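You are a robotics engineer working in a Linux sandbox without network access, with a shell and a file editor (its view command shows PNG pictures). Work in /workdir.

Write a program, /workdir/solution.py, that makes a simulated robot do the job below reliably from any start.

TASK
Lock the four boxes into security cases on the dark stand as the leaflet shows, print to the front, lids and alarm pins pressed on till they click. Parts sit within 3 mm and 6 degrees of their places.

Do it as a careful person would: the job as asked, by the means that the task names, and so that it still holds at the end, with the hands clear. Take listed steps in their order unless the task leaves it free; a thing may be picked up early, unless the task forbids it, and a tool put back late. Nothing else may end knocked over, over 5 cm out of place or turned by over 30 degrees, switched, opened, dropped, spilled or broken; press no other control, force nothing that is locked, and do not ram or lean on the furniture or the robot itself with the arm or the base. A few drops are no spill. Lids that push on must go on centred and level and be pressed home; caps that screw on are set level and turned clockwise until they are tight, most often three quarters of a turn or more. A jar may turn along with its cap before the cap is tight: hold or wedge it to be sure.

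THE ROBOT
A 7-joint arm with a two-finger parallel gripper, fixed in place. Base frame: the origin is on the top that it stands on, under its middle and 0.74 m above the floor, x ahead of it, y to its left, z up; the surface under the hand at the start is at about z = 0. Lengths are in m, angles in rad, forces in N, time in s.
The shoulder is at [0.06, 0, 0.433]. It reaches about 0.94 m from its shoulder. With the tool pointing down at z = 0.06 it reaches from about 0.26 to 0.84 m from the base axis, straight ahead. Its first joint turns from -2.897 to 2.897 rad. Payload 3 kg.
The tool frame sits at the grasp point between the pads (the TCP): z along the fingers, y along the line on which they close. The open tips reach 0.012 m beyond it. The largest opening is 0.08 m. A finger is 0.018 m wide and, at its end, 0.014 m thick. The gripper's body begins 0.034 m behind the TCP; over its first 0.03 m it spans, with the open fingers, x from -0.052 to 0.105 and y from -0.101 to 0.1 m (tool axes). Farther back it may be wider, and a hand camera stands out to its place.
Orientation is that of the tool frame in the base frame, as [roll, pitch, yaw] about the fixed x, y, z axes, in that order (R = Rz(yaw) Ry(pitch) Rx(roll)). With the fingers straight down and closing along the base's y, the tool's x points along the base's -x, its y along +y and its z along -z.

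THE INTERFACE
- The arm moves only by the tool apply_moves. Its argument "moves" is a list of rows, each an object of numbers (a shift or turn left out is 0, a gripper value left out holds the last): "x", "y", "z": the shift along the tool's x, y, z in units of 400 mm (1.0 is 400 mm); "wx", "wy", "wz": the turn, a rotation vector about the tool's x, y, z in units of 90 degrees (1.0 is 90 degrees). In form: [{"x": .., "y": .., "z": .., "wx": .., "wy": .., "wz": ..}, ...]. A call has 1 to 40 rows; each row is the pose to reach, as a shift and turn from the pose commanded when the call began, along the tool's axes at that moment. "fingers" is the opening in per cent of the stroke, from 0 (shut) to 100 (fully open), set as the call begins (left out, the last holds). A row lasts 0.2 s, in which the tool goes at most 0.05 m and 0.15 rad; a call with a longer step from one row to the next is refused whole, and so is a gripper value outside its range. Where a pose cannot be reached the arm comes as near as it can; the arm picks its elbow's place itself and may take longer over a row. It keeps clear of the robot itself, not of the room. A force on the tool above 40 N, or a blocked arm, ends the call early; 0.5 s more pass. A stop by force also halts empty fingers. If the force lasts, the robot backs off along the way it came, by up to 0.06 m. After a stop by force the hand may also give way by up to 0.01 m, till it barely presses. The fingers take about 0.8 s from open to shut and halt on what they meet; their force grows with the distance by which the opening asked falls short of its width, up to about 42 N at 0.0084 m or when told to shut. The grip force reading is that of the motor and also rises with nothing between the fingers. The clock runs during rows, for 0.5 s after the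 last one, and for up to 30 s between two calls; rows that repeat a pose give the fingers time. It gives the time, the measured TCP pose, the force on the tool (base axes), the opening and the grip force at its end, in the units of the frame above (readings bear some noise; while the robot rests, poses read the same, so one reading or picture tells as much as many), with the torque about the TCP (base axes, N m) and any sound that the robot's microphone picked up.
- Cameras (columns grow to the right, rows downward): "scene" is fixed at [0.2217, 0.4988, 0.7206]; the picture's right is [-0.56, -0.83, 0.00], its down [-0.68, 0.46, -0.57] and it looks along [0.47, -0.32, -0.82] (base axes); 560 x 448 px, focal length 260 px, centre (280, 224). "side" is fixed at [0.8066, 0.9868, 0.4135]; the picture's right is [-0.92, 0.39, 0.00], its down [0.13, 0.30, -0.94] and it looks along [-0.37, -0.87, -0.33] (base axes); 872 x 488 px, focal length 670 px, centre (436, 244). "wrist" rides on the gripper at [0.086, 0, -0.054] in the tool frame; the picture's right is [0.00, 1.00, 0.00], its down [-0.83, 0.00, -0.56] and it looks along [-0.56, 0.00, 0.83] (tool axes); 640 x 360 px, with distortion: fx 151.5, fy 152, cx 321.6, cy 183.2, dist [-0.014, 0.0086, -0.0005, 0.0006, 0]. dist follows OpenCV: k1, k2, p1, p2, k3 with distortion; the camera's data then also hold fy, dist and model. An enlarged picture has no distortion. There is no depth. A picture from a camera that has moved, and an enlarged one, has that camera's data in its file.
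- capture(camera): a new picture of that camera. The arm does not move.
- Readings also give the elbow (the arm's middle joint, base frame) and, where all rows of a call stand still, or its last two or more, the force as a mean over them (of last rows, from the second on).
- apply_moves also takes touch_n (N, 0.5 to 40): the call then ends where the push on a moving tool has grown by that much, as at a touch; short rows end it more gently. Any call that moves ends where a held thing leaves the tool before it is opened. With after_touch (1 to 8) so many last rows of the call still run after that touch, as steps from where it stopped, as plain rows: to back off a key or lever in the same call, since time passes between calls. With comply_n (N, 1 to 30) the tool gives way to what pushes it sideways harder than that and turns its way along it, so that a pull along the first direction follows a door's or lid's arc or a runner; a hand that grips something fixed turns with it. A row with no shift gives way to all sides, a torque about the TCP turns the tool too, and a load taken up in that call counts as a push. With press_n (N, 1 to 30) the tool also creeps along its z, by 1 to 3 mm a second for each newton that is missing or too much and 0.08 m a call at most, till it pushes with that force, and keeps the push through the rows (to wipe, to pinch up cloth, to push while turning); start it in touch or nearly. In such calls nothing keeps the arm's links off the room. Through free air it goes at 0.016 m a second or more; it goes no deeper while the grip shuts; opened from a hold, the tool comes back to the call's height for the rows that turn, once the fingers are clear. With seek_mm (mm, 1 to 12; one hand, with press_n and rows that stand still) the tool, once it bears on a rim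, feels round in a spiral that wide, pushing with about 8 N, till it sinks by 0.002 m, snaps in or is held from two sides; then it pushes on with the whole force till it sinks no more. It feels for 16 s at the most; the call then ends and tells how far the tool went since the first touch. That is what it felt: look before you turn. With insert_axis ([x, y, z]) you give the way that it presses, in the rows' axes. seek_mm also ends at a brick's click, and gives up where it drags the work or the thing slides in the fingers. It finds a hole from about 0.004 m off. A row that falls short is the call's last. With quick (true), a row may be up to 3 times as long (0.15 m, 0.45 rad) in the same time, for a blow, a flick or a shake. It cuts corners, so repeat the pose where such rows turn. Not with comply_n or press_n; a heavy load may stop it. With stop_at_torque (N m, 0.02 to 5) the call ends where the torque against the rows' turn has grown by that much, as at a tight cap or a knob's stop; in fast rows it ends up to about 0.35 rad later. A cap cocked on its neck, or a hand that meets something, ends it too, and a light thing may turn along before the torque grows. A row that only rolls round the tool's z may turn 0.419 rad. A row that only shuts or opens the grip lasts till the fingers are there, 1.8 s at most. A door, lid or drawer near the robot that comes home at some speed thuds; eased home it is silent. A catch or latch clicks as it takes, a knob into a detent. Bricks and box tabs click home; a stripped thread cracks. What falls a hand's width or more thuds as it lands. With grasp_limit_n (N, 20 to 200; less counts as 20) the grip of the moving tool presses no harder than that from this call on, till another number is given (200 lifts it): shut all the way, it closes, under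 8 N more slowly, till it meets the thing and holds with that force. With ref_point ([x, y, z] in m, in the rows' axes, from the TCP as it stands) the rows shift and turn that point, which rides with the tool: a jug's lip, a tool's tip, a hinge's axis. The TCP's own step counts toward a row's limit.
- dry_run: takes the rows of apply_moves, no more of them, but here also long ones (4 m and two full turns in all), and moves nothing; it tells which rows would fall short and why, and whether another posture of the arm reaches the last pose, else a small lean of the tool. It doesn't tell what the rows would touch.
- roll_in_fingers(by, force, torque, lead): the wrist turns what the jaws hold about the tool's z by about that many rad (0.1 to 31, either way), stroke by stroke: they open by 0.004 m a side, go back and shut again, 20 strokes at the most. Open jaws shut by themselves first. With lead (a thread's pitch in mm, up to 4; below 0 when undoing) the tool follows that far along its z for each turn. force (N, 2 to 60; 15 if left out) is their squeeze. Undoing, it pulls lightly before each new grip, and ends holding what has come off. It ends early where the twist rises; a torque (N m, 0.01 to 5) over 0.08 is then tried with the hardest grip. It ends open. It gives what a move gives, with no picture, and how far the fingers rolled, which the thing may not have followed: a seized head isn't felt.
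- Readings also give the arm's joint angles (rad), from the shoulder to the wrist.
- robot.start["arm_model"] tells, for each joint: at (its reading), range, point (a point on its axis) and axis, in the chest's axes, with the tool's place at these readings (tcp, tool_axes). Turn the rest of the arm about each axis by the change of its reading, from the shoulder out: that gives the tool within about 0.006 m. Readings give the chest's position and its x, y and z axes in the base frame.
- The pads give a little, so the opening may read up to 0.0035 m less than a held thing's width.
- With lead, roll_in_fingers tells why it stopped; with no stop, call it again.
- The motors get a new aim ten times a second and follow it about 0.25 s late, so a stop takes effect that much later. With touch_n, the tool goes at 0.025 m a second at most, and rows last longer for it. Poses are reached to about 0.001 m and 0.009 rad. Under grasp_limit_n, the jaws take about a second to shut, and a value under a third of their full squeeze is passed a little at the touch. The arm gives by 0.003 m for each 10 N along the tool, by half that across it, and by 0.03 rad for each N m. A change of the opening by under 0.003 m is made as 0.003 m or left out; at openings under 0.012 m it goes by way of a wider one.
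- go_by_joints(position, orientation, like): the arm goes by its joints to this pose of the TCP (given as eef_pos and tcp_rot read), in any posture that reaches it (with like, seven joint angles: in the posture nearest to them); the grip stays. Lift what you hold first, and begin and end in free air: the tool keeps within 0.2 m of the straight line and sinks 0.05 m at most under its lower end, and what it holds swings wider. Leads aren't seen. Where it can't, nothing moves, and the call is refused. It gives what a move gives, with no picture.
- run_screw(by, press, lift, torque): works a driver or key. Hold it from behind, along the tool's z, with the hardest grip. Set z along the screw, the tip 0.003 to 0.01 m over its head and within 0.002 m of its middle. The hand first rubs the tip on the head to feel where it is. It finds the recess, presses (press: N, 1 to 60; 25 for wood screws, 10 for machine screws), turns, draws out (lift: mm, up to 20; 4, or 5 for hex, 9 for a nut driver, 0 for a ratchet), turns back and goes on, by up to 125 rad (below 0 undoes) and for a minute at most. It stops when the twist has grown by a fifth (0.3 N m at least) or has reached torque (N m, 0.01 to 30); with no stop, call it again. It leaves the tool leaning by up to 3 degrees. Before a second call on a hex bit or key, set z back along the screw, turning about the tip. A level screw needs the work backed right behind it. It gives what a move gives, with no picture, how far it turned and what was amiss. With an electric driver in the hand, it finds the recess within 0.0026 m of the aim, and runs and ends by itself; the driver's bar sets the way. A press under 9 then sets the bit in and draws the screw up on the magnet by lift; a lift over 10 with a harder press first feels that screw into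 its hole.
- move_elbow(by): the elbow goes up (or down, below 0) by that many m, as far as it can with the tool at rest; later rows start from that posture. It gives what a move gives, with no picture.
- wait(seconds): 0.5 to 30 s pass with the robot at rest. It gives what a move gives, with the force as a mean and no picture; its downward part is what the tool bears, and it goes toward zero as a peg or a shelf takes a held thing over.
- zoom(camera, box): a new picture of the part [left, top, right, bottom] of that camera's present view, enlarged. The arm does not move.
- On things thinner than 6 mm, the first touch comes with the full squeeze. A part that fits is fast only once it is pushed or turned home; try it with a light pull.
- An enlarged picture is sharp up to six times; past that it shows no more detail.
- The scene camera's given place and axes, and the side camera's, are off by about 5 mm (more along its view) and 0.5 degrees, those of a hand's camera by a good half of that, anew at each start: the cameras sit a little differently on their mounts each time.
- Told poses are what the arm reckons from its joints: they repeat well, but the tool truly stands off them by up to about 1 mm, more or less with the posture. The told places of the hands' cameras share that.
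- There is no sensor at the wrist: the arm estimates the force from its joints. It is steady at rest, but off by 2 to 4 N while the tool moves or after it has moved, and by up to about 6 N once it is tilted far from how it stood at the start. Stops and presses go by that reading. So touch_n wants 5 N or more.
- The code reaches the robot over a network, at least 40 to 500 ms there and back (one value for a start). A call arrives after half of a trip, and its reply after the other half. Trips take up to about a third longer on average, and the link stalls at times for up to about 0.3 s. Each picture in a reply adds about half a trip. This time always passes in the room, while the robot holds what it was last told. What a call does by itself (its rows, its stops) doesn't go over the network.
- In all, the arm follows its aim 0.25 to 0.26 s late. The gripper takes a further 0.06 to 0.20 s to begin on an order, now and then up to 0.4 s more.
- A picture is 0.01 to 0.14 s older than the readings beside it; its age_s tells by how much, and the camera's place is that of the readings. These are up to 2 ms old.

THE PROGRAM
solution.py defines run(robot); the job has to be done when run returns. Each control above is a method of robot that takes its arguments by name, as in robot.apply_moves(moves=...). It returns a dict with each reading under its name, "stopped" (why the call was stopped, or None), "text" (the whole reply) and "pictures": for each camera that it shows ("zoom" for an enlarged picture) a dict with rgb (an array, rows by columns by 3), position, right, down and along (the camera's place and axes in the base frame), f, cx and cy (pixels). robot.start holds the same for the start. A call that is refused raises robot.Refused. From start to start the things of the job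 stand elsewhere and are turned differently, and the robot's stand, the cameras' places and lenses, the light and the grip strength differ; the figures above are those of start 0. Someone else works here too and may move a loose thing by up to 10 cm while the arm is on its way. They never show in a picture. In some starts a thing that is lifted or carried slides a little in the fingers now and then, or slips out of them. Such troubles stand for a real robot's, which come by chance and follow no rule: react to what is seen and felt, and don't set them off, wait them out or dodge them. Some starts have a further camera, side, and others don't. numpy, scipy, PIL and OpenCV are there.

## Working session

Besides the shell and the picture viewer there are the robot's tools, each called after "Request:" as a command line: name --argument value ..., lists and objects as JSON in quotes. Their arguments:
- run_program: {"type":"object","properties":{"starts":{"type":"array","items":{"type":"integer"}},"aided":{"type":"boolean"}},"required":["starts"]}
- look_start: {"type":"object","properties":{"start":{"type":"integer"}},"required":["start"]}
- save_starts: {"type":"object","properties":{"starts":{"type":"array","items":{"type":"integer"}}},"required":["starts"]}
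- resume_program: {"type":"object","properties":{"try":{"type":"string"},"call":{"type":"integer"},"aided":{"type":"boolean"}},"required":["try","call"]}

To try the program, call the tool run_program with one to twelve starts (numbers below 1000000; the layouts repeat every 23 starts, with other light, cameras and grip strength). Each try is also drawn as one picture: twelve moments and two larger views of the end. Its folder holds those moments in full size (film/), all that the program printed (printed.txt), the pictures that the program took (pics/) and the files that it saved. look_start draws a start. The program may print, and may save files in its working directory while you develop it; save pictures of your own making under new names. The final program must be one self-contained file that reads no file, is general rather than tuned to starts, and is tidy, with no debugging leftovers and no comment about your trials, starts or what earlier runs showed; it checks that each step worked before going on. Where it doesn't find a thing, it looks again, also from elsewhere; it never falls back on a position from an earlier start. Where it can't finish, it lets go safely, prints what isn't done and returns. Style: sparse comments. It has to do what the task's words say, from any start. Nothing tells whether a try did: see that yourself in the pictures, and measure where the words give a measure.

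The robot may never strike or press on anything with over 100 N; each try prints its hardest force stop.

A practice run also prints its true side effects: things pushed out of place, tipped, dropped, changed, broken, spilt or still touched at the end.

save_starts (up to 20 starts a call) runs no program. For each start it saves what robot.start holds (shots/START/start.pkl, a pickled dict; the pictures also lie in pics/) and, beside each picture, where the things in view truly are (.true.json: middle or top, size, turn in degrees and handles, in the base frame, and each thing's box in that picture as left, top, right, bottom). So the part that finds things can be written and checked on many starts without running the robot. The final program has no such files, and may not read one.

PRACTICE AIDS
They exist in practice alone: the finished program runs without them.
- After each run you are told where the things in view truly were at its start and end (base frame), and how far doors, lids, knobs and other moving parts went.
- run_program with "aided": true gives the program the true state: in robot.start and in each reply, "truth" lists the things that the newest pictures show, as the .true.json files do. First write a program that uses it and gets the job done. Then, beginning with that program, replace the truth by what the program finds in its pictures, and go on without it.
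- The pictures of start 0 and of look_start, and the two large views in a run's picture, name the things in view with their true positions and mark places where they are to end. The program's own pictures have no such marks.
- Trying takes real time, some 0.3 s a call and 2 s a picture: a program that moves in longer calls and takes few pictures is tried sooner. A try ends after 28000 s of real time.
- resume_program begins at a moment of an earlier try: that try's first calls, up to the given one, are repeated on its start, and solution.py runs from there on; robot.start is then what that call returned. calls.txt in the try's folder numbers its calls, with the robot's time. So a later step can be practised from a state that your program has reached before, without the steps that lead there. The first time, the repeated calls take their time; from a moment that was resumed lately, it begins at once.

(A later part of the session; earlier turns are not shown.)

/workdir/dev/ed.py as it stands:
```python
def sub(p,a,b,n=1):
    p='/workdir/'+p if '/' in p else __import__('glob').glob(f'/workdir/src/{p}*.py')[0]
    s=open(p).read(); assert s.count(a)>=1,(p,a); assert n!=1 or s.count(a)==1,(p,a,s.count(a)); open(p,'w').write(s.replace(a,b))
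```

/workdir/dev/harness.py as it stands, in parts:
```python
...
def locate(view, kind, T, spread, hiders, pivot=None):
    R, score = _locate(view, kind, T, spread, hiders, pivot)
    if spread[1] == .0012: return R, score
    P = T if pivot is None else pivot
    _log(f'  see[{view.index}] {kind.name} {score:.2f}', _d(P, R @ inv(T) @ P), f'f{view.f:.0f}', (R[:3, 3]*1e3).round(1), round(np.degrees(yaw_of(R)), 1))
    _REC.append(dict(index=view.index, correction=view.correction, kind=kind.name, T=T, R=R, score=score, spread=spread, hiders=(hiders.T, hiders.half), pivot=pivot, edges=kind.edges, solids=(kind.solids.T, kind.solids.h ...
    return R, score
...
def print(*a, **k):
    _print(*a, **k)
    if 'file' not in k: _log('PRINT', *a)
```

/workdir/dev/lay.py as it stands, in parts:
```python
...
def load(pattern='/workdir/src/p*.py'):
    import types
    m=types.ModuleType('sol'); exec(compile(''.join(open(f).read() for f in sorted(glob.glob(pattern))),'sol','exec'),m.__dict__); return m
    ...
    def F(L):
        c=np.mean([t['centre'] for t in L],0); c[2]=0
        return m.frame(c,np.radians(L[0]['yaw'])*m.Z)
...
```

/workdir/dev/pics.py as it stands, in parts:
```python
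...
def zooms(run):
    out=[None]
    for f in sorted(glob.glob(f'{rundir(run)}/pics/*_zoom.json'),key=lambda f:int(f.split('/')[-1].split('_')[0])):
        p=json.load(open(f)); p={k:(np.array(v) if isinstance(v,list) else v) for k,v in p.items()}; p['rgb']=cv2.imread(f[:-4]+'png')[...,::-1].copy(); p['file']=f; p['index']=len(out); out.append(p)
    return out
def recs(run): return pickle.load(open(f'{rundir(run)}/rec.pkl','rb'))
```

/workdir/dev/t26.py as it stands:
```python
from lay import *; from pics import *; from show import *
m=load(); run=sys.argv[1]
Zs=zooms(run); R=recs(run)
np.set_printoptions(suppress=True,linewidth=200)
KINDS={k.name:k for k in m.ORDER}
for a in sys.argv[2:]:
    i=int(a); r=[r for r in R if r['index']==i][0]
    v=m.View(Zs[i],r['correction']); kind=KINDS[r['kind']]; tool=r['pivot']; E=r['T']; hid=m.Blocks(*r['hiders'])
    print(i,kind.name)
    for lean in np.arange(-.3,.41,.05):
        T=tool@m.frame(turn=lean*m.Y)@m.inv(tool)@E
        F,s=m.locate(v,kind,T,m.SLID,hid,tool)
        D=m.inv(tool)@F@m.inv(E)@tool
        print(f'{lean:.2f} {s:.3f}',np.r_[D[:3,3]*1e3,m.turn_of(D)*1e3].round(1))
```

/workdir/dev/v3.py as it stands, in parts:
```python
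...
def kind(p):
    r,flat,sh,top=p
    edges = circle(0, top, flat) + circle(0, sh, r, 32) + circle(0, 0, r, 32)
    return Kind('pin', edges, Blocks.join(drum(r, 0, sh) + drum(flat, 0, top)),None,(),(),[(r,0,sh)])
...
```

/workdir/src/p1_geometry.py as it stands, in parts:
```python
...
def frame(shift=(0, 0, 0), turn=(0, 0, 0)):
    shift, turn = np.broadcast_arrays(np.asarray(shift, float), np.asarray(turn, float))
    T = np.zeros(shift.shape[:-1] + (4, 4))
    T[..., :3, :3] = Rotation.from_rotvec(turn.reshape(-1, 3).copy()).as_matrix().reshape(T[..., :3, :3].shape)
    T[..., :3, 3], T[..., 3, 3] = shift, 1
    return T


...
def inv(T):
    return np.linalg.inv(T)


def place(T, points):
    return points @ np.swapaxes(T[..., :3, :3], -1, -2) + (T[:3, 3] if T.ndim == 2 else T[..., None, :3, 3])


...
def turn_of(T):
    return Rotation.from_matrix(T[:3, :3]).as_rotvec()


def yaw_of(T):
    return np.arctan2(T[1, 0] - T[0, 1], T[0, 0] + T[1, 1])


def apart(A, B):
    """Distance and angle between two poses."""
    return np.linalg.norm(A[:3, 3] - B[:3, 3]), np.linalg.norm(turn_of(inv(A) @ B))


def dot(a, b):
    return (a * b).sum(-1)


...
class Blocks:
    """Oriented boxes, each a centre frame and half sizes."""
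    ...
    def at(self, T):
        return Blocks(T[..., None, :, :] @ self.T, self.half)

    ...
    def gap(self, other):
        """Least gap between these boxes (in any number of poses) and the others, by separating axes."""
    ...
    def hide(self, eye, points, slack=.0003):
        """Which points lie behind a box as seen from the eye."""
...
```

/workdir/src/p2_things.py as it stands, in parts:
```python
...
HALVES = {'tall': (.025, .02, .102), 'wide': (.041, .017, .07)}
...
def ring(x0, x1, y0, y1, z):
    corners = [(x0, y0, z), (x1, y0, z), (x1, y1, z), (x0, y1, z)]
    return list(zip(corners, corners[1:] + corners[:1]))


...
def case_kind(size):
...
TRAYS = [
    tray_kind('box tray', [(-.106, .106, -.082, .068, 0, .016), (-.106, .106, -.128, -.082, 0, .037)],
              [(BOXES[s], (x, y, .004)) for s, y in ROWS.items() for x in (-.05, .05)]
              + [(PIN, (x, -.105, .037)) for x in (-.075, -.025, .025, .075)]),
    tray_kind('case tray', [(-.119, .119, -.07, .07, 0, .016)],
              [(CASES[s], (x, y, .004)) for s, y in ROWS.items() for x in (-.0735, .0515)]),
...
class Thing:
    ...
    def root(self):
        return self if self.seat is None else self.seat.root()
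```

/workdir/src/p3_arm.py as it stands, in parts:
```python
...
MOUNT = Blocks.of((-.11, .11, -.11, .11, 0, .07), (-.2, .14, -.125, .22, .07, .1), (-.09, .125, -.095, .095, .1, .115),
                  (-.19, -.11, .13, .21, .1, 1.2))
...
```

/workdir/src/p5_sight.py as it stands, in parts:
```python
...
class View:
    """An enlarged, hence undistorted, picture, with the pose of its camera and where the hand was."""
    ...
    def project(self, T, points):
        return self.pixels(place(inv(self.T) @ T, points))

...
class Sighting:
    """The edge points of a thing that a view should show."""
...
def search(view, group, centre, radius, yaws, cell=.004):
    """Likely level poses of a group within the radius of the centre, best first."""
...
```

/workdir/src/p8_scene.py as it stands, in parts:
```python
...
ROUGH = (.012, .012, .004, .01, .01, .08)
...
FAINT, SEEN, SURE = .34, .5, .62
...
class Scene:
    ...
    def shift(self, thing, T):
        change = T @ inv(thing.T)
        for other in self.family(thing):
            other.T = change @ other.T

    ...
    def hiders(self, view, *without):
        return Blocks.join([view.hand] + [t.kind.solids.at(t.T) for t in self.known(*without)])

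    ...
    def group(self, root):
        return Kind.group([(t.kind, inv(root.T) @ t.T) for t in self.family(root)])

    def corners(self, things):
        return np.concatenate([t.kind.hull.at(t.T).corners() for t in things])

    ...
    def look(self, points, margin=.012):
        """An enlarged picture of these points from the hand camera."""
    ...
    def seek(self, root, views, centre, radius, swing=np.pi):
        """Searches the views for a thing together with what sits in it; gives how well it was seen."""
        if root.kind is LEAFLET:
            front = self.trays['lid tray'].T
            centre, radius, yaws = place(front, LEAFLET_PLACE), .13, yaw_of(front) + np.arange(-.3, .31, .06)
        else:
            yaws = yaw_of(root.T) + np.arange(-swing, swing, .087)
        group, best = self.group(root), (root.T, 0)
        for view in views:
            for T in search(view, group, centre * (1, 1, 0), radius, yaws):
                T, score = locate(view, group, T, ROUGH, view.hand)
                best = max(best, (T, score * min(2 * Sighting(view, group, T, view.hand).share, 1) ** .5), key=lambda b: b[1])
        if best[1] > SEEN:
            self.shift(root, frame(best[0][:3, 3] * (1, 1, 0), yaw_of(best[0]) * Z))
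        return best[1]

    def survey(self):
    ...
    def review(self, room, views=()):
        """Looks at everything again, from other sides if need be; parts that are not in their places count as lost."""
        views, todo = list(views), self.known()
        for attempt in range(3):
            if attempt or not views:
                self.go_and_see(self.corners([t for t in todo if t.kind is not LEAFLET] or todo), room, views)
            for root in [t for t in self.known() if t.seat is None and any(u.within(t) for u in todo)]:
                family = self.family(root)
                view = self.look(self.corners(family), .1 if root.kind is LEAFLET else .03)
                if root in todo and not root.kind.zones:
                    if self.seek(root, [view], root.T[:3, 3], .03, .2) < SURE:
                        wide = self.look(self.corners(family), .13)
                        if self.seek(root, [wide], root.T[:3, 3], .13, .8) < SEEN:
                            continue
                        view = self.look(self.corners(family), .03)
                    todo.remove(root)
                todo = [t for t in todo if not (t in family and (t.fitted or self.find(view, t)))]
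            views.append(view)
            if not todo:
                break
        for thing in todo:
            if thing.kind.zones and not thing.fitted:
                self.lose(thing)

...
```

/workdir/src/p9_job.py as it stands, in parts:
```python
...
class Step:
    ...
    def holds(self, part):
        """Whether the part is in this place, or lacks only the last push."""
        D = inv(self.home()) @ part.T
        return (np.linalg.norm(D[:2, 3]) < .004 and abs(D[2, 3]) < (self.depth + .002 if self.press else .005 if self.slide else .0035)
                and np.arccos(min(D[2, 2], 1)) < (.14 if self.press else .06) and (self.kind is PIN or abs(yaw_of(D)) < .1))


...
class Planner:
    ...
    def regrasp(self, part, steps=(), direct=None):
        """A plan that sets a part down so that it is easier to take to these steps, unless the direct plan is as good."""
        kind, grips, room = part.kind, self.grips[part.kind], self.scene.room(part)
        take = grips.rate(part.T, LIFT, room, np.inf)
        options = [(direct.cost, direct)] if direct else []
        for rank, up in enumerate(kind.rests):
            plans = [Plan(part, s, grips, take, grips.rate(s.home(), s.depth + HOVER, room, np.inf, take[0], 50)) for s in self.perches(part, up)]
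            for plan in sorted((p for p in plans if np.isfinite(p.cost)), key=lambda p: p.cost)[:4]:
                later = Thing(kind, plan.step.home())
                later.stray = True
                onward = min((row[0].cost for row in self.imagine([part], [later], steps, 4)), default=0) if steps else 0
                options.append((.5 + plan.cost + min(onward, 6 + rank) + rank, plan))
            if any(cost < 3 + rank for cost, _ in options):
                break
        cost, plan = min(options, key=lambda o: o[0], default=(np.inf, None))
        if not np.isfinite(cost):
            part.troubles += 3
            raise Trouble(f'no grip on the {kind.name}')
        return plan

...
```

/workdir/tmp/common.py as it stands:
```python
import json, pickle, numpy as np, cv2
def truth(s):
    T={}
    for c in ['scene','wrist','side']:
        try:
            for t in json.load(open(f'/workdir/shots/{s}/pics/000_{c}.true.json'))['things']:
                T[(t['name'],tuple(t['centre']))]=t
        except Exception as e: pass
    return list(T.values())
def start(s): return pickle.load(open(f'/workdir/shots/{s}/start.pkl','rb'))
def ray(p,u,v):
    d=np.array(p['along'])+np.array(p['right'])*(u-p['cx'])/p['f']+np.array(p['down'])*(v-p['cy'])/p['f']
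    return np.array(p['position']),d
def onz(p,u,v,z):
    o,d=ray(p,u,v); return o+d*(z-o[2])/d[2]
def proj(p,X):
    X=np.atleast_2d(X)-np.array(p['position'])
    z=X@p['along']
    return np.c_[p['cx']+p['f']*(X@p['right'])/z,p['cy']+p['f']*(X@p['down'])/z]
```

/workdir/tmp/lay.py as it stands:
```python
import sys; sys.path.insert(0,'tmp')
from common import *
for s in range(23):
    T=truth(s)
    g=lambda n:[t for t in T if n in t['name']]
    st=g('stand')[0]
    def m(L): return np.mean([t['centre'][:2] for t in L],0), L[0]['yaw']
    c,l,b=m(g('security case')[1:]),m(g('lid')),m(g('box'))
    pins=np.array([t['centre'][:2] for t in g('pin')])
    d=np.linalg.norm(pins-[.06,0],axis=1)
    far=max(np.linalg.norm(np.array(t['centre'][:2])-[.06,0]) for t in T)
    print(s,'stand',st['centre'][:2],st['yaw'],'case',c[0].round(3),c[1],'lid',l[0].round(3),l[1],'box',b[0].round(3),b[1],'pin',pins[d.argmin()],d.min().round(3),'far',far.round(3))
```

View /workdir/tmp/a.png

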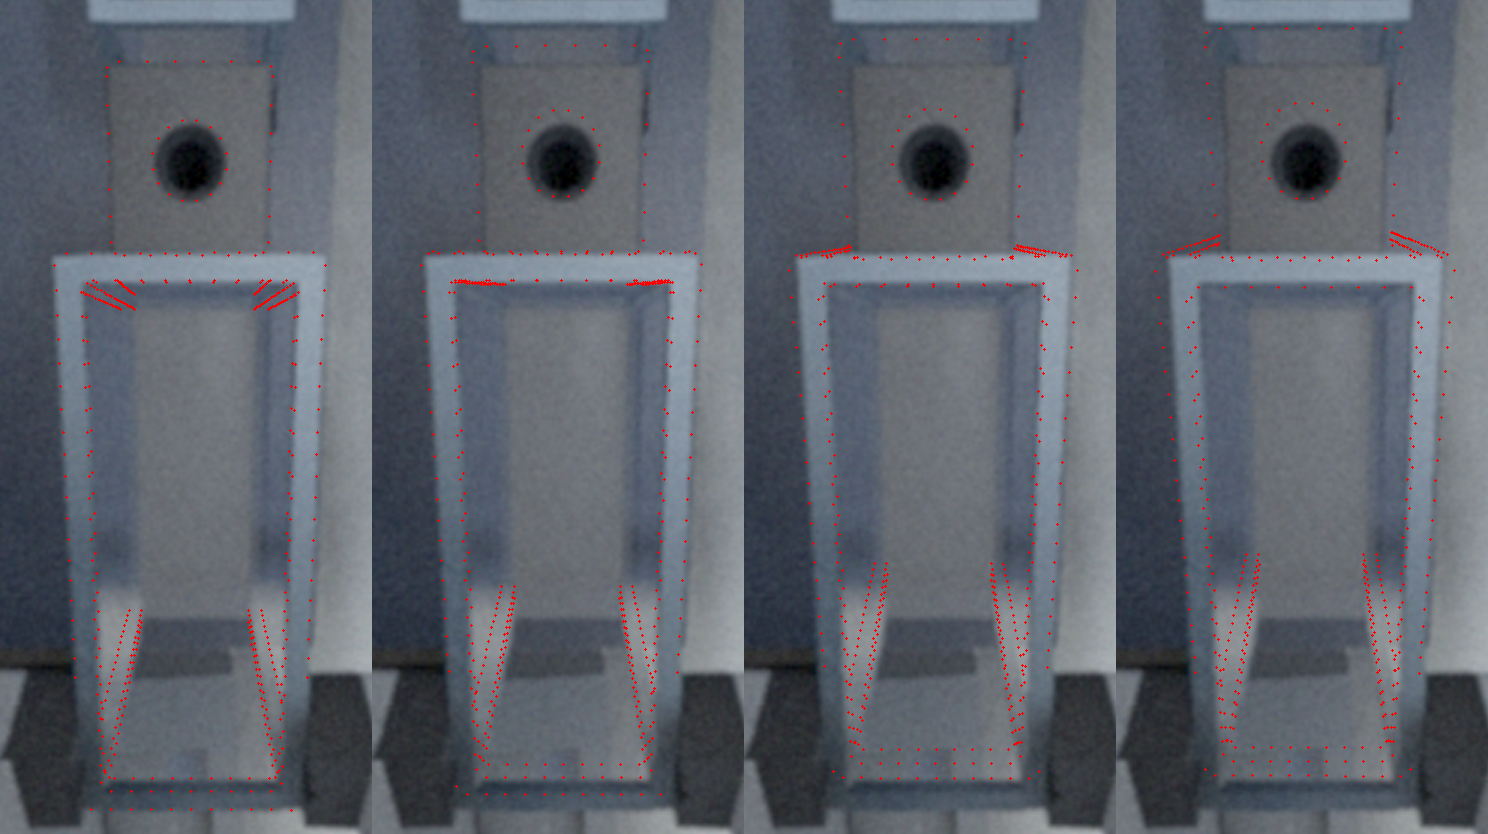

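```bash
cd /workdir/dev; cat lay.py | head -40; cat pics.py; cat ed.py; ls ../runs | tr '\n' ' '; cat ../src/p6_hunt.py
```

```text
import sys,glob; sys.path.insert(0,'/workdir/tmp')
from common import truth,start
import numpy as np
def load(pattern='/workdir/src/p*.py'):
    import types
    m=types.ModuleType('sol'); exec(compile(''.join(open(f).read() for f in sorted(glob.glob(pattern))),'sol','exec'),m.__dict__); return m
def layout(m,s):
    T=truth(s); g=lambda n:[t for t in T if n in t['name']]
    def F(L):
        c=np.mean([t['centre'] for t in L],0); c[2]=0
        return m.frame(c,np.radians(L[0]['yaw'])*m.Z)
    out={'stand':F(g('stand')),'case tray':F([t for t in g('security case') if 'stand' not in t['name']]),'lid tray':F(g('lid')),'box tray':F(g('box'))}
    return out
import json,glob,pickle,os,numpy as np,cv2
def rundir(run): return f'/workdir/runs/{run}' if os.path.isdir(f'/workdir/runs/{run}') else sorted(glob.glob(f'/workdir/runs/{run}*'))[0]
def zooms(run):
    out=[None]
    for f in sorted(glob.glob(f'{rundir(run)}/pics/*_zoom.json'),key=lambda f:int(f.split('/')[-1].split('_')[0])):
        p=json.load(open(f)); p={k:(np.array(v) if isinstance(v,list) else v) for k,v in p.items()}; p['rgb']=cv2.imread(f[:-4]+'png')[...,::-1].copy(); p['file']=f; p['index']=len(out); out.append(p)
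    return out
def recs(run): return pickle.load(open(f'{rundir(run)}/rec.pkl','rb'))
def sub(p,a,b,n=1):
    p='/workdir/'+p if '/' in p else __import__('glob').glob(f'/workdir/src/{p}*.py')[0]
    s=open(p).read(); assert s.count(a)>=1,(p,a); assert n!=1 or s.count(a)==1,(p,a,s.count(a)); open(p,'w').write(s.replace(a,b))
003_start0 004_start22 005_start3 006_start0 007_start0 007_start1 007_start7 008_start1 008_start13 008_start2 008_start3 008_start7 008_start9 009_start10 009_start5 009_start6 009_start8 010_start0 010_start2 010_start3 010_start7 011_start0 012_start10 012_start12 012_start13 012_start14 012_start16 012_start9 013_start12 014_start9 015_start23 015_start25 015_start26 015_start27 015_start30 015_start38 015_start40 015_start43 016_start38 016_start40 017_start24 017_start42 018_start47 018_start51 018_start52 018_start54 018_start57 018_start61 018_start63 018_start64 018_start67 018_start68 023_start9 024_start9 025_start9 026_start9 027_start1052 027_start32 027_start55 027_start63 028_start9 029_start101 029_start73 029_start78 029_start82 029_start86 029_start87 

# ---------------------------------------------------------------- finding a part that lies anyhow

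CELL, BINS = .004, 12
FLIPS = np.array([np.diag(d) for d in ((1, 1, 1, 1), (-1, -1, 1, 1), (1, -1, -1, 1), (-1, 1, -1, 1))])


def directions(n):
    """Unit vectors in all directions, n to an eighth of a turn."""
    ticks = np.array(list(itertools.product(range(-n, n + 1), repeat=3)))
    return unit(np.tan(ticks[np.abs(ticks).max(1) == n] * np.pi / 4 / n))


def upright(up):
    """The least turn that makes this direction point up."""
    return frame(turn=np.arccos(np.clip(up[2], -1, 1)) * unit(np.cross(up + 1e-9 * X, Z)))


def silhouette(view, blocks):
    mask = np.zeros(view.rgb.shape[:2], np.uint8)
    for corners in place(inv(view.T), blocks.corners()).reshape(-1, 8, 3):
        if corners[:, 2].min() > .005:
            cv2.fillConvexPoly(mask, cv2.convexHull(view.pixels(corners).astype(np.int32)), 1)
    return mask


class Clues:
    """What a view shows of a kind of part, leaving out what the known things account for."""

    def __init__(self, view, kind, known):
        self.view, self.hiders = view, Blocks.join([view.hand, MOUNT] + [t.kind.solids.at(t.T) for t in known])
        lines = np.zeros(view.rgb.shape[:2], np.uint8)
        for thing in known:
            s = Sighting(view, thing.kind, thing.T, self.hiders)
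            for u, along in zip(*s.trace(thing.T)):
                cv2.line(lines, np.rint(u - 3 * along).astype(int), np.rint(u + 3 * along).astype(int), 1, 3)
        self.fresh = 1 - lines.astype(np.float32)
        hue, self.vivid, _ = cv2.split(cv2.cvtColor(cv2.GaussianBlur(view.rgb.astype(np.float32), (0, 0), .8), cv2.COLOR_RGB2HSV))
        if kind.hue is not None:
            twins = silhouette(view, Blocks.join([t.kind.solids.at(t.T) for t in known if t.kind is kind]))
            self.tint = (np.abs((hue - kind.hue[0] + 180) % 360 - 180) < 24) * ((self.vivid - kind.hue[1]) / .17).clip(0, 1) * (1 - .6 * twins)

    def support(self, kind, T):
        """The length of edge, and of colour, that speaks for a pose less that against it; and the length in view."""
        s = Sighting(self.view, kind, T, self.hiders)
        if not s.share:
            return np.zeros(2)
        uv, along = s.trace(T)
        weight = s.step * (.3 + .7 * read(self.fresh, uv)[:, 0])
        merit = weight @ (dot(read(self.view.field, uv), doubled(along)) - .3)
        if kind.hue is not None:
            core = silhouette(self.view, Blocks(kind.hull.T[:1], kind.hull.half[:1] * .7).at(T))
            merit += weight.sum() * min((self.tint * core).sum() / max(core.sum(), 1) - .45, 0)
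        return np.array([merit, weight.sum()])

    def contrast(self, kind, T):
        """How much more of the part's colour lies just inside its outline than just outside."""
        mask, bare = silhouette(self.view, kind.solids.at(T)), silhouette(self.view, self.view.hand) == 0
        depths = [cv2.distanceTransform(side, cv2.DIST_L2, 3) for side in (mask, 1 - mask)]
        inside, outside = (self.tint[bare & (depth > 1.5) & (depth < 7)] for depth in depths)
        return (inside.sum() - outside.sum()) / max(len(inside), len(outside), 1)

    def print_match(self, kind, T):
        """How well the pale patches on a box's front and back agree with its print."""
        half, view, total = kind.hull.half[0], self.view, 0
        for side in (1, -1):
            x, z = np.meshgrid(*[np.arange(.003 - h, h - .002, .002) for h in half[::2]])
            points = np.stack([x, side * half[1] + 0 * x, z + half[2]], -1).reshape(-1, 3)
            facing = side * unit(place(inv(T), view.T[:3, 3]) - points.mean(0))[1]
            points = points[view.holds(view.project(T, points)) & ~self.hiders.hide(view.T[:3, 3], place(T, points))]
            if facing > .15 and len(points) > 40:
                inked, vivid = kind.patches.distances(points).min(1) < 0, read(self.vivid, view.project(T, points))[:, 0]
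                if 0 < inked.mean() < 1:
                    total -= facing * len(points) / x.size * np.corrcoef(inked, vivid)[0, 1]
        return total

    def volume(self, cells, ways, tinted):
        """For each way that an edge may run, and last for the colour: how well each cell is borne out, in per cent."""
        view, eye = self.view, self.view.T[:3, 3]
        local = place(inv(view.T), cells).astype(np.float32)
        uv = view.pixels(local)
        seen = view.holds(uv) & (local[..., 2] > .03)
        hiders = self.hiders.near(np.linspace(eye, cells.mean((0, 1, 2)), 8), .25)
        hidden = [hiders.hide(eye, level.reshape(-1, 3), .003).reshape(level.shape[:2]) for level in cells[::2, ::2, ::2]]
        seen &= ~np.repeat(hidden, 2, 0).repeat(2, 1).repeat(2, 2)
        u, v = np.moveaxis(np.where(seen[..., None], uv + .5, 0).astype(int), -1, 0)
        size = 2 * int(.7 * CELL * view.f / np.median(local[..., 2]) + .5) + 1
        disc, angles = cv2.getStructuringElement(cv2.MORPH_ELLIPSE, (size, size)), np.arange(BINS) * np.pi / BINS
        maps = [cv2.dilate((view.field @ d).clip(0) ** 4 * (.35 + .65 * self.fresh), disc)
                for d in doubled(np.c_[np.cos(angles), np.sin(angles)]).astype(np.float32)]
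        found, slope = (100 * np.dstack(maps)).astype(np.int8)[v, u], local[..., :2] / local[..., 2:]
        layers = []
        for way in (ways @ view.T[:3, :3]).astype(np.float32):
            angle = np.arctan2(way[1] - slope[..., 1] * way[2], way[0] - slope[..., 0] * way[2])
            layers.append(np.take_along_axis(found, np.rint(angle * BINS / np.pi).astype(int)[..., None] % BINS, -1)[..., 0])
        return np.where(seen, layers + [(100 * self.tint[v, u] if tinted else 0 * u).astype(np.int8)], np.int8(25))


def rough_poses(clues, kind, centre, radius, ceiling):
    """Poses of a part, its foot under the ceiling and its middle within the radius, that the views bear out best."""
    corners, ways = kind.hull.corners(), directions(2)[:49]
    middle = (corners.min(0) + corners.max(0)) / 2
    rim = int(np.linalg.norm(corners - middle, axis=1).max() / CELL) + 2
    n, levels = 2 * (int(radius / CELL) + rim), int(ceiling / CELL) + 1
    k = np.meshgrid(np.arange(levels + 2 * rim + levels % 2), np.arange(n) - n // 2, np.arange(n) - n // 2, indexing='ij')
    cells = np.stack(k[::-1], -1) * CELL + centre * (1, 1, 0)
    volume = sum((c.volume(cells, ways, kind.hue is not None) for c in clues), np.int16([-40 * len(clues)]))
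    volume = volume.reshape(len(ways) + 1, -1) // len(clues)
    inner = np.minimum(*(np.minimum(a, -a) for a in k[1:]))[:levels].ravel() > rim - n // 2
    first, last = np.flatnonzero(inner)[[0, -1]]
    barred, found = np.where(inner, 0, -9999).astype(np.int16)[first:last], []
    body = place(kind.hull.T[0], kind.hull.half[0] * .5 * directions(1)[np.abs(directions(1)).min(1) > .5] * 3 ** .5).repeat(2, 0)
    ups = directions(4)
    for up in ups[(ups[:, :2].min(1) >= 0) & (ups[:, 1] * (kind is PIN) == 0) | (kind.hue is None)]:
        eye = middle + .3 * up + 1e-6 * X
        points, along = (np.concatenate(a) for a in zip(*[dots(e[None], .002) for e in outline(kind, eye)]))
        keep = np.flatnonzero(~kind.solids.hide(eye, points) & (np.abs(along @ up) < .9))
        keep = keep[np.unique(np.c_[points[keep] // .007, np.abs(along[keep]).argmax(1)], axis=0, return_index=True)[1]]
        points, along = np.concatenate([points[keep], body[:99 * (kind.hue is not None)]]), along[keep]
        for yaw in np.arange(36) * np.pi / 18:
            T = frame(turn=yaw * Z) @ upright(up)
            T[:3, 3] = np.r_[-place(T, middle)[:2], -place(T, corners)[:, 2].min()]
            offsets = np.rint(place(T, points) / CELL).astype(int) @ (1, n, n * n)
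            layers = np.r_[np.abs(along @ T[:3, :3].T @ ways.T).argmax(1), [-1] * (len(points) - len(along))].astype(int)
            total = barred.copy()
            for layer, offset in zip(layers, offsets):
                total += volume[layer, first + offset:last + offset]
            found.append((total.max() / len(points) ** .5, frame(cells.reshape(-1, 3)[first + total.argmax()]) @ T))
    return [T for _, T in sorted(found, key=lambda f: -f[0])]


def refine(clues, kind, T):
    """The pose near T that fits all views best."""
    centre, sigma = kind.hull.T[0], np.array([.004] * 3 + [.1, .1, .001 if kind is PIN else .1])
    wide = max(6, np.mean([.006 * c.view.f / apart(c.view.T, T @ centre)[0] for c in clues]))
    for reach in ((wide, .65 * wide), (.45 * wide, 2, 1.5)):
        sightings = [s for c in clues if (s := Sighting(c.view, kind, T, c.hiders)).share]
        if sightings:
            def poses(x):
                return [T @ centre @ frame(x[:3], x[3:]) @ inv(centre)] * len(sightings)

            T = poses(adjust(sightings, poses, sigma, np.zeros(6), reach))[0]
    return T


def hunt(clues, kind, solids, centre, radius, ceiling, guesses):
    """The likeliest pose of a part that rests on the solids, and its score from 0 to 1."""
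    def judged(T):
        T = refine(clues, kind, T)
        merit, length = sum(c.support(kind, T) for c in clues)
        gap = kind.hull.at(T).gap(solids)
        return merit * np.interp(gap, (-.011, -.004, .003, .009), (0, 1, 1, .6)), T, .3 + merit / max(length, .04 * len(clues))

    starts, middle = [], kind.hull.T[0]
    for T in rough_poses(clues, kind, centre, radius, ceiling)[:600]:
        gaps = [apart(T @ middle, S @ middle) for S in starts]
        if len(starts) < 30 and all(d > .007 or a > .3 for d, a in gaps) and sum(d < .025 for d, _ in gaps) < 10:
            starts.append(T)
    found = sorted(map(judged, starts + guesses), key=lambda f: -f[0])
    changes = np.concatenate([FLIPS[1:], frame(np.r_[np.eye(3), -np.eye(3)] * .0035), frame(turn=np.r_[np.eye(3), -np.eye(3)] * .15)])
    for _ in range(2):
        found = sorted(found + [judged(T) for T in found[0][1] @ middle @ changes @ inv(middle)], key=lambda f: -f[0])
    return found[0][1:]


def right_way_up(clues, kind, T):
    """Of the poses in which a box has the same outline, the one that its print shows; and whether that is plain."""
    middle = kind.hull.T[0]
    poses = T @ middle @ FLIPS @ inv(middle)
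    matches = np.array([sum(c.print_match(kind, P) for c in clues) for P in poses])
    second, best = np.sort(matches)[-2:]
    return poses[matches.argmax()], best > max(1.6 * second, second + .3, .4)
```

```bash
cd /workdir/dev; python3 - <<'E'
from ed import sub
sub('p5','''        facing = ~kind.solids.hide(eye, points)
        seen = facing & view.holds(view.project(T, points)) & ~hiders.hide(view.T[:3, 3], place(T, points))
''','''        uv = view.project(T, points)
        # An edge that is seen nearly end on keeps only as many points as its length in the picture calls for.
        spans = np.linalg.norm(view.project(T, points + self.step * ways) - uv, axis=1)
        facing = ~kind.solids.hide(eye, points) & (np.diff(np.cumsum(np.minimum(spans / 3, 1)).round(), prepend=0) > 0)
        seen = facing & view.holds(uv) & ~hiders.hide(view.T[:3, 3], place(T, points))
''')
E
python3 t26.py 029_start101 34
cat > t28.py <<'E'
"""t28.py RUNS: held fits, old source against new"""
from lay import *; from pics import *
np.set_printoptions(suppress=True,linewidth=200)
old=load('/workdir/bak/src_1900/p*.py'); new=load()
def held(m,Z,r):
    v=m.View(Z,r['correction']); kind={k.name:k for k in m.ORDER}[r['kind']]; tool=r['pivot']; E=r['T']; hid=m.Blocks(*r['hiders'])
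    leans=tool@m.frame(turn=np.outer(np.arange(-.25,.26,.05),m.Y))@m.inv(tool)@E
    fits=[m.locate(v,kind,E,m.FIRM,hid,tool)]+[m.locate(v,kind,T,m.SLID,hid,tool) for T in leans]
    me=np.array([s-.3*m.apart(T,E)[1] for T,s in fits]); me[0]+=.05
    k=me.argmax(); F,s=fits[k]; D=m.inv(tool)@F@m.inv(E)@tool
    rival=max([x for x,(T,_) in zip(me,fits) if m.apart(T,F)[1]>.04])
    return s,np.r_[D[:3,3]*1e3,m.turn_of(D)*1e3],me[k]-rival
for run in sys.argv[1:]:
    Zs=zooms(run)
    for r in recs(run):
        if r.get('spread')==(.011,.0006,.011,.012,.28,.012) and 'box' not in r['kind']:
            a,b=held(old,Zs[r['index']],r),held(new,Zs[r['index']],r)
            d=np.abs(a[1]-b[1])
            print(run,r['index'],r['kind'].replace(' ','_'),f'{a[0]:.2f} {b[0]:.2f} margin {a[2]:.2f} {b[2]:.2f}',*(['DIFF',a[1][[0,2,4]].round(1),b[1][[0,2,4]].round(1)] if d[:3].max()>1 or d[4]>15 else []),flush=True)
E
(python3 t28.py 029_start101 029_start73 029_start78 018_start64 018_start47 018_start51 > /tmp/h1.txt &  python3 t28.py 029_start82 029_start87 027_start32 027_start63 018_start52 018_start54 > /tmp/h2.txt; wait); cat /tmp/h1.txt /tmp/h2.txt | grep DIFF; cat /tmp/h1.txt /tmp/h2.txt | awk '{n[$3]++; a[$3]+=$4; b[$3]+=$5; c[$3]+=$7; d[$3]+=$8} END{for(k in n) print k,n[k],a[k]/n[k],b[k]/n[k],c[k]/n[k],d[k]/n[k]}'
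```

```text
34 wide case
-0.30 0.346 [   6.6    0.1   -0.2   -0.9 -300.8    2. ]
-0.25 0.402 [   5.     0.2   -0.9   -1.5 -242.4    4.8]
-0.20 0.432 [   3.6    0.    -0.5    0.6 -196.5    2.3]
-0.15 0.532 [   2.5    0.1   -2.5    1.6 -125.3    0.2]
-0.10 0.604 [  1.    0.1  -0.1  -0.2 -73.9  -1.6]
-0.05 0.656 [  0.    0.1   0.2  -1.4 -29.5  -0.5]
-0.00 0.666 [-0.5  0.1  0.3 -0.5  3.4 -2.7]
0.05 0.645 [-1.4  0.1  2.4 -2.2 48.3 -2.6]
0.10 0.640 [-1.9 -0.   3.2 -1.7 89.6  0.6]
0.15 0.595 [ -2.7  -0.    5.4   0.  132.3   1.8]
0.20 0.514 [ -2.7  -0.1   5.1   1.2 170.6   0. ]
0.25 0.413 [ -3.2  -0.2   8.1   1.4 231.3   1.5]
0.30 0.356 [ -4.5  -0.2   4.8   2.  301.2  -0.2]
0.35 0.324 [ -5.5  -0.5   0.    2.5 336.   -0.7]
0.40 0.307 [ -5.6  -0.2   4.6   0.1 391.2   2.5]
029_start101 34 wide_case 0.66 0.67 margin 0.01 0.09 DIFF [-2.   3.5 88.1] [-0.4  0.2  0.1]
029_start73 90 tall_lid 0.59 0.57 margin 0.20 0.15 DIFF [-2.3  2.7 80.3] [-1.1  2.2 73.5]
029_start82 27 wide_case 0.65 0.66 margin 0.01 0.00 DIFF [  0.5   1.5 -58.4] [ 0.1  0.4 -0.1]
029_start87 45 tall_lid 0.61 0.62 margin 0.23 0.26 DIFF [ 1.1 -0.4 -0.4] [-0.1  0.1  1.4]
027_start32 72 tall_lid 0.82 0.77 margin 0.00 0.01 DIFF [  -0.9    2.3 -101.7] [-1.2  0.8 -0. ]
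tall_lid 24 0.617083 0.618333 0.169583 0.160833
wide_case 33 0.689394 0.710303 0.131818 0.129697
pin 46 0.661957 0.677826 0.112609 0.11413
tall_case 24 0.74125 0.745417 0.247083 0.234583
wide_lid 43 0.669767 0.671395 0.203488 0.198605
```

```bash
cd /workdir; grep -n -A14 'held\[72\]' runs/027_start32/log.txt | cut -c1-150; grep -n -A12 'held\[27\]' runs/029_start82/log.txt | cut -c1-150; cd dev; python3 t26.py 027_start32 72;  python3 t26.py 029_start82 27; python3 t27.py 027_start32 72 > /dev/null; awk '$7<0.04 || $8<0.04' /tmp/h1.txt /tmp/h2.txt
```

```text
480:  held[72] tall lid 0.82 [  -0.9    0.1    2.3   -1.  -101.7   -0.4] True
481-  see[72] stand 0.70 [ 0.  -0.6 -0.1 -0.3 -0.2 -0.6] f305 [293.1 -31.3  -1.4] -140.0
482-  see[72] tall case 0.34 [ 0.1  0.7  0.  -0.1 -0.5 -1.8] f305 [277.1 -97.8   6.7] -140.1
483-  #285 t720 n3 z150.8   [-0.4  0.3 -0.6 -0.3  1.5 -2.4] F [1. 2. 1.] w39.3
484-  #286 t723 n8 z130.8   [ 0.2  0.6  0.5  2.2 -0.3 -1.3] F [-1.  3.  2.] w39.3 8
485-  #287 EXTRA None ['heard: snap']
486-  #287 t724 n3 z122.8   [ 1.   0.8  4.3  5.4 -4.2 -3.2] F [-2.  2. 17.] w39.3
487-  #288 t725 n2 z128.8   [ 0.9  0.1 -0.3  6.9 -8.1 -3.7] F [ 2.  4. -3.] w39.3
488-  #289 t727 n1 z128.8 o52  [ 0.1  0.5 -0.2 -0.8  1.1 -5.7] F [ 0.  2. -1.] w52.1
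489-  #290 t728 n3 z168.8   [ 0.3  0.4 -0.5 -0.6 -1.3 -4.2] F [-1.  1. -1.] w52.1
490-== advance after call 290
491-pick tall lid cost 0.88 tcp [11.  0. 16.] x [-0.   -0.93  0.36]
492-  #291 t732 swing [ 399. -206.  159.] [-0.6  0.3  0.1  2.5  0.1  0.7  0.1] dq 0.03 w52.1
493-  #292 t734 n5 z88.5 o80  [-0.7 -0.1 -0.2 -2.7 -0.7 -2.2] F [0. 1. 1.] w79.9
494-  see[73] tall lid 0.90 [ 0.5 -0.1 -0.9 -0.8  0.4 -3.2] f602 [ 406.2 -198.4   11.2] -135.7
172:  held[27] wide case 0.65 [  0.5   0.1   1.5  -4.5 -58.4  -1.3] True
173-  see[27] stand 0.79 [ 0.   0.  -0.3 -0.1  0.1 -1.8] f212 [449.6 149.8  -1.4] -133.8
174-  #57 t170 n2 z114.5   [-0.5 -0.9 -0.7 -0.1 -0.7  0.2] F [-1.  2.  1.] w33.3
175-  #58 t172 n7 z94.5   [-1.  -1.3  0.6 -3.7  4.1  1.8] F [-2. -1.  4.] w33.3 8
176-  #59 t174 n3 z80.5   [-1.  -1.  -0.1 -6.5  5.5  0.2] F [-2. -0.  3.] w33.3 10
177-  #60 t175 n1 z80.5 o46  [-0.9 -0.6 -0.8 -1.3 -2.1  1. ] F [0. 1. 2.] w46.4
178-  #61 t176 n3 z120.5   [-0.7 -0.5 -0.2 -1.3 -2.1  1. ] F [-0.  2. -1.] w46.4
179-  see[28] wide case 0.64 [-0.1 -0.   0.8 -3.7 -5.3  2.7] f356 [469.3 228.1   7.4] -133.7
180-== advance after call 62
181-pick wide case cost 1.08 tcp [-0.  0. 73.] x [ 1. -0. -0.]
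182-  #63 t182 swing [699. 403. 131.] [ 0.5  1.1  0.1  1.2 -0.1  0.9 -0.2] dq 0.0 w46.4
183-  see[29] wide case 0.75 [-1.   1.1 -0.9 -1.   1.2 -0.4] f403 [700.8 403.    3. ] -134.9
184-  #65 t184 n3 z95.5 o46  [-0.6 -0.1 -0.3  0.3  0.8  1.2] F [0. 2. 1.] w46.4
72 tall lid
-0.30 0.620 [  -1.5   -0.3    4.7    2.1 -296.6   -1.8]
-0.25 0.648 [  -1.5   -0.2    4.1    2.4 -245.6   -1.6]
-0.20 0.679 [  -1.6   -0.1    3.7    0.8 -197.6   -1.6]
-0.15 0.801 [  -0.8    0.1    2.6   -1.2 -128.3    0.3]
-0.10 0.826 [  -0.9    0.1    2.3   -1.2 -102.3   -0.3]
-0.05 0.833 [ -0.8   0.3   1.6  -2.4 -57.8   1.8]
-0.00 0.766 [-1.3 -0.3  0.9 -1.  -1.8  0.2]
0.05 0.760 [ 0.   0.1 -0.3 -0.2 45.3 -2. ]
0.10 0.698 [ 0.3  0.2 -0.9 -1.8 78.5 -0.1]
0.15 0.626 [ -1.6  -0.3   1.3  -2.1 132.6   3.7]
0.20 0.588 [ -2.8  -0.    2.7   1.  194.3  -1.5]
0.25 0.533 [ -5.2   0.1   5.1  -1.  245.2   1. ]
0.30 0.489 [ -5.5   0.2   7.2  -0.2 300.5  -0.4]
0.35 0.461 [ -5.5   0.1   7.7  -0.5 346.    1.1]
0.40 0.431 [ -5.2  -0.    8.    0.3 398.3   0.4]
27 wide case
-0.30 0.567 [   6.7    0.    -0.9    1.4 -286.8   -2.6]
-0.25 0.601 [   4.8    0.1   -0.2    1.7 -239.9   -0.9]
-0.20 0.647 [   3.7    0.1   -0.1    0.8 -182.8    2. ]
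-0.15 0.700 [   2.3    0.1    0.2   -0.4 -132.4    1.5]
-0.10 0.722 [  1.3   0.1   0.4  -1.2 -88.7  -1.3]
-0.05 0.725 [  0.7   0.1   0.6  -2.6 -64.7  -1.6]
-0.00 0.663 [ -1.1   0.1   1.4  -2.6 -26.2  -0.6]
0.05 0.630 [-0.9  0.2  2.6 -0.7 44.4 -1.9]
0.10 0.585 [-2.2  0.6  5.9 -1.1 90.2  2. ]
0.15 0.557 [ -1.1  -0.3  -0.2   2.5 123.1  -9.3]
0.20 0.450 [ -4.6  -0.1   1.3   1.  187.2  -5.5]
0.25 0.425 [ -3.    0.1  -0.3  -0.6 245.9   0.4]
0.30 0.395 [ -6.4   0.    1.1  -1.3 292.9  -1.6]
0.35 0.367 [ -8.5   0.1   6.9  -2.  350.9   0.2]
0.40 0.342 [ -5.9   0.4   4.7  -0.4 406.4   2.9]
029_start101 34 wide_case 0.66 0.67 margin 0.01 0.09 DIFF [-2.   3.5 88.1] [-0.4  0.2  0.1]
029_start101 41 wide_case 0.64 0.67 margin 0.02 0.02
029_start78 68 tall_lid 0.73 0.77 margin 0.02 0.04
018_start64 14 wide_case 0.70 0.79 margin 0.02 0.14
018_start64 58 wide_lid 0.77 0.80 margin 0.06 0.03
029_start82 26 wide_case 0.58 0.67 margin 0.03 0.03
029_start82 27 wide_case 0.65 0.66 margin 0.01 0.00 DIFF [  0.5   1.5 -58.4] [ 0.1  0.4 -0.1]
029_start87 14 wide_case 0.64 0.69 margin 0.02 0.09
027_start32 68 wide_lid 0.75 0.77 margin 0.01 0.01
027_start32 72 tall_lid 0.82 0.77 margin 0.00 0.01 DIFF [  -0.9    2.3 -101.7] [-1.2  0.8 -0. ]
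027_start32 78 pin 0.73 0.72 margin 0.06 0.01
```

```bash
cd /workdir/dev; cat > t29.py <<'E'
"""held cases with floor edges"""
from lay import *; from pics import *
np.set_printoptions(suppress=True,linewidth=200)
m=load()
def variant(size,z,inset):
    k=m.case_kind(size); a,b,h=m.HALVES[size]
    if z is not None: k.edges=np.concatenate([k.edges,np.array(m.ring(inset-a,a-inset,inset-b,b-inset,z))])
    return k
def held(kind,Z,r):
    v=m.View(Z,r['correction']); tool=r['pivot']; E=r['T']; hid=m.Blocks(*r['hiders'])
    leans=tool@m.frame(turn=np.outer(np.arange(-.15,.16,.05),m.Y))@m.inv(tool)@E
    fits=[m.locate(v,kind,E,m.FIRM,hid,tool)]+[m.locate(v,kind,T,m.SLID,hid,tool) for T in leans]
    me=np.array([s-.3*m.apart(T,E)[1] for T,s in fits]); me[0]+=.05
    k=me.argmax(); F,s=fits[k]; D=m.inv(tool)@F@m.inv(E)@tool
    rival=max([x for x,(T,_) in zip(me,fits) if m.apart(T,F)[1]>.04])
    return s,me[k]-rival,m.turn_of(D)[1]*1e3
for run in sys.argv[1:]:
    Zs=zooms(run)
    for r in recs(run):
        if r.get('spread')==(.011,.0006,.011,.012,.28,.012) and 'case' in r['kind']:
            print(run,r['index'],r['kind'].replace(' ','_'),*[ '%.2f %.2f %4.0f |'%held(variant(r['kind'].split()[0],*p),Zs[r['index']],r) for p in ((None,0),(.004,.003),(.004,0),(0,0))],flush=True)
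E
(python3 t29.py 029_start101 029_start73 029_start78 018_start64 018_start47 018_start51 > /tmp/h1.txt &  python3 t29.py 029_start82 029_start87 027_start32 027_start63 018_start52 018_start54 > /tmp/h2.txt; wait); cat /tmp/h1.txt /tmp/h2.txt | awk '$6>20||$6<-20||$10>20||$10<-20||$5<.05';  cat /tmp/h1.txt /tmp/h2.txt | awk '{n[$3]++; for(i=4;i<=18;i++) s[$3,i]+=$i} END{for(k in n){printf k; for(i=4;i<=18;i+=4) printf " | %.3f %.3f",s[k,i]/n[k],s[k,i+1]/n[k]; print ""}}'
```

```text
029_start101 39 wide_case 0.62 0.04   -0 | 0.58 0.04   -0 | 0.55 0.02   -0 | 0.55 0.03   -0 |
029_start101 41 wide_case 0.67 0.02   -0 | 0.67 0.01   -1 | 0.59 0.02   -0 | 0.60 0.03   -0 |
029_start82 26 wide_case 0.67 0.03   -0 | 0.73 0.00  -88 | 0.63 0.01   -0 | 0.70 0.00  -81 |
029_start82 27 wide_case 0.66 0.00   -0 | 0.74 0.01  -87 | 0.69 0.01  -53 | 0.70 0.01  -81 |
wide_case | 0.710 0.130 | 0.703 0.136 | 0.667 0.107 | 0.682 0.129
tall_case | 0.745 0.235 | 0.736 0.247 | 0.726 0.238 | 0.741 0.224
```

```bash
cd /workdir/dev; python3 - <<'E'
from ed import sub
sub('p8','''        group, best = self.group(root), (root.T, 0)
        for view in views:
            for T in search(view, group, centre * (1, 1, 0), radius, yaws):
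                T, score = locate(view, group, T, ROUGH, view.hand)
                best = max(best, (T, score * min(2 * Sighting(view, group, T, view.hand).share, 1) ** .5), key=lambda b: b[1])
        if best[1] > SEEN:
            self.shift(root, frame(best[0][:3, 3] * (1, 1, 0), yaw_of(best[0]) * Z))
        return best[1]
''','''        group, fits = self.group(root), [(root.T, 0)]
        for view in views:
            for T in search(view, group, centre * (1, 1, 0), radius, yaws):
                T, score = locate(view, group, T, ROUGH, view.hand)
                if group.hull.at(T).gap(MOUNT) > -.015:
                    fits.append((T, score * min(2 * Sighting(view, group, T, view.hand).share, 1) ** .5))

        def backing(T, score):
            """A fit counts for more where other views agree with it."""
            return score + sum(max(s - .3, 0) for S, s in fits if S is not T and (np.array(apart(S, T)) < (.03, .1)).all())

        T, score = max(fits, key=lambda fit: backing(*fit))
        if score > SEEN:
            self.shift(root, frame(T[:3, 3] * (1, 1, 0), yaw_of(T) * Z))
        return score
''')
sub('p8','''                        wide = self.look(self.corners(family), .13)
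                        if self.seek(root, [wide], root.T[:3, 3], .13, .8) < SEEN:
''','''                        reach, swing = (.25, np.pi) if attempt and root.kind in TRAYS and len(family) > 2 else (.13, .8)
                        if self.seek(root, [self.look(self.corners(family), reach)], root.T[:3, 3], reach, swing) < SEEN:
''')
sub('p9','''        options = [(direct.cost, direct)] if direct else []
        for rank, up in enumerate(kind.rests):
''','''        options = [(direct.cost, direct)] if direct else []
        # Last of all, a part that cannot be turned where it lies is taken to an easier place as it is.
        present = max(np.r_[np.eye(3), -np.eye(3)], key=lambda up: up @ part.T[2, :3])
        for rank, up in enumerate([*kind.rests, present][:len(kind.rests) + int(max(np.dot(kind.rests, present)) < .5)]):
''')
E
cat t24.py | head -30; ls t2*.py; grep -l "saved\|start(" *.py; cat t23.py
```

```text
from lay import *
import pickle,time,itertools
m=load(); np.set_printoptions(precision=2,suppress=True,linewidth=200)
exec(open('harness.py').read().split("_KINDS =")[1].split('_advance =')[0].join(["_KINDS =",""]),m.__dict__)
st=pickle.load(open(f'/workdir/runs/{sys.argv[1]}/states.pkl','rb')); k=sorted(st)[-2]
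class J: pass
j=J(); sc=j.scene=m.Scene.__new__(m.Scene); m._restore(j,st[k])
class A: T=m.frame((.47,.1,.34),np.pi*m.Y)
sc.arm=A; sc.fence([sc.stand,*sc.trays.values()])
m.PLATE=m.Blocks(m.MOUNT.T,m.MOUNT.half+float(sys.argv[2])); sc.fence([sc.stand,*sc.trays.values()])
pl=m.Planner(sc); g=pl.grips[m.PIN]
pin=[t for t in sc.things if t.kind is m.PIN and not t.fitted][0]; step=pl.open_steps(m.PIN)[0]
print('pin',pin.T[:3,3]*1e3,'place',step.home()[:3,3]*1e3)
for name,T,rise,room in (('take',pin.T,m.LIFT,sc.room(pin)),('put',step.release(),step.entry+.025,sc.room())):
    c,TT,q=g.rate(T,rise,room,np.inf); print(name,np.isfinite(c).sum())
    for b in np.argsort(c+g.cost)[:min(8,np.isfinite(c).sum())]: print('  ',b,round(c[b]+g.cost[b],2),'grip z',g.T[b,:3,2],g.T[b,:3,3]*1e3,'z',TT[b,:3,2],q[b])
tools=((pin.T@m.frame(turn=np.outer(np.arange(72),2*np.pi/72*m.Z)))[None]@g.T[:,None]); gi=np.repeat(np.arange(len(g.T)),72); tools=tools.reshape(-1,4,4)
room=sc.room(pin); hc=m.hand_cost(tools,g.opening[gi],room); ok=np.isfinite(hc); print('hand ok',ok.sum())
tools,gi=tools[ok],gi[ok]
for rise in (0,.025,.035,.05,.07):
    h=np.isfinite(m.hand_cost(m.raised(tools,rise),g.opening[gi],room)); c,q=m.best_posture(m.raised(tools[:,None],np.array([0,rise])),room)
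    print(rise,'hand',h.sum(),'arm',np.isfinite(c).sum(),'both',(h&np.isfinite(c)).sum())
    for b in np.argsort(np.where(h,c,np.inf))[:3]:
        if h[b] and np.isfinite(c[b]): print('     ',round(c[b],2),'z',tools[b,:3,2],'x',tools[b,:3,0],q[b,0])
t20.py
t21.py
t22.py
t23.py
t24.py
t25.py
t26.py
t27.py
t28.py
t29.py
fake.py
rooms.py
s1.py
s2.py
t19.py
t20.py
t21.py
w2.py
wall.py
from lay import *
import pickle,time,itertools
m=load(); np.set_printoptions(precision=2,suppress=True,linewidth=200)
exec(open('harness.py').read().split("_KINDS =")[1].split('_advance =')[0].join(["_KINDS =",""]),m.__dict__)
st=pickle.load(open('/workdir/runs/012_start9/states.pkl','rb')); k=[k for k in sorted(st) if k<403][-1]
class J: pass
j=J(); sc=j.scene=m.Scene.__new__(m.Scene); m._restore(j,st[k])
class A: T=m.frame((.47,.1,.34),np.pi*m.Y)
sc.arm=A; sc.fence([sc.stand,*sc.trays.values()])
pl=m.Planner(sc); S=sc.stand.T.copy()
others=m.Blocks.join([t.kind.hull.at(t.T) for t in [*sc.trays.values(),sc.leaflet]])
print('gap now',m.STAND.hull.at(S).gap(others))
for dx,dy,a in [(0,0,0),(-.02,0,0),(-.03,0,0),(-.02,.015,0),(-.02,.01,.12),(-.025,.02,.12),(-.02,.025,.15),(0,.025,.15),(-.01,.02,.2),(-.025,.025,.2),(-.025,.01,.3),(-.02,0,.3)]:
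    sc.shift(sc.stand,S@m.frame((dx,dy,0),a*m.Z))
    steps=pl.open_steps(m.PIN); step=min(steps,key=lambda s:np.linalg.norm(s.home()[:2,3]-(.06,0)))
    g=pl.grips[m.PIN]; t0=time.time(); c,T,q=g.rate(step.release(),step.entry+.025,sc.room(),np.inf); b=(c+g.cost).argmin()
    print(dx,dy,a,'pin',(step.home()[:2,3]*1e3).round(),'r',round(np.linalg.norm(step.home()[:2,3]-(.06,0))*1e3),'gap',round(m.STAND.hull.at(sc.stand.T).gap(others)*1e3),'cost',round((c+g.cost)[b],2),'n',np.isfinite(c).sum(),'z',T[b,:3,2],q[b],f'{time.time()-t0:.0f}s',flush=True)
```

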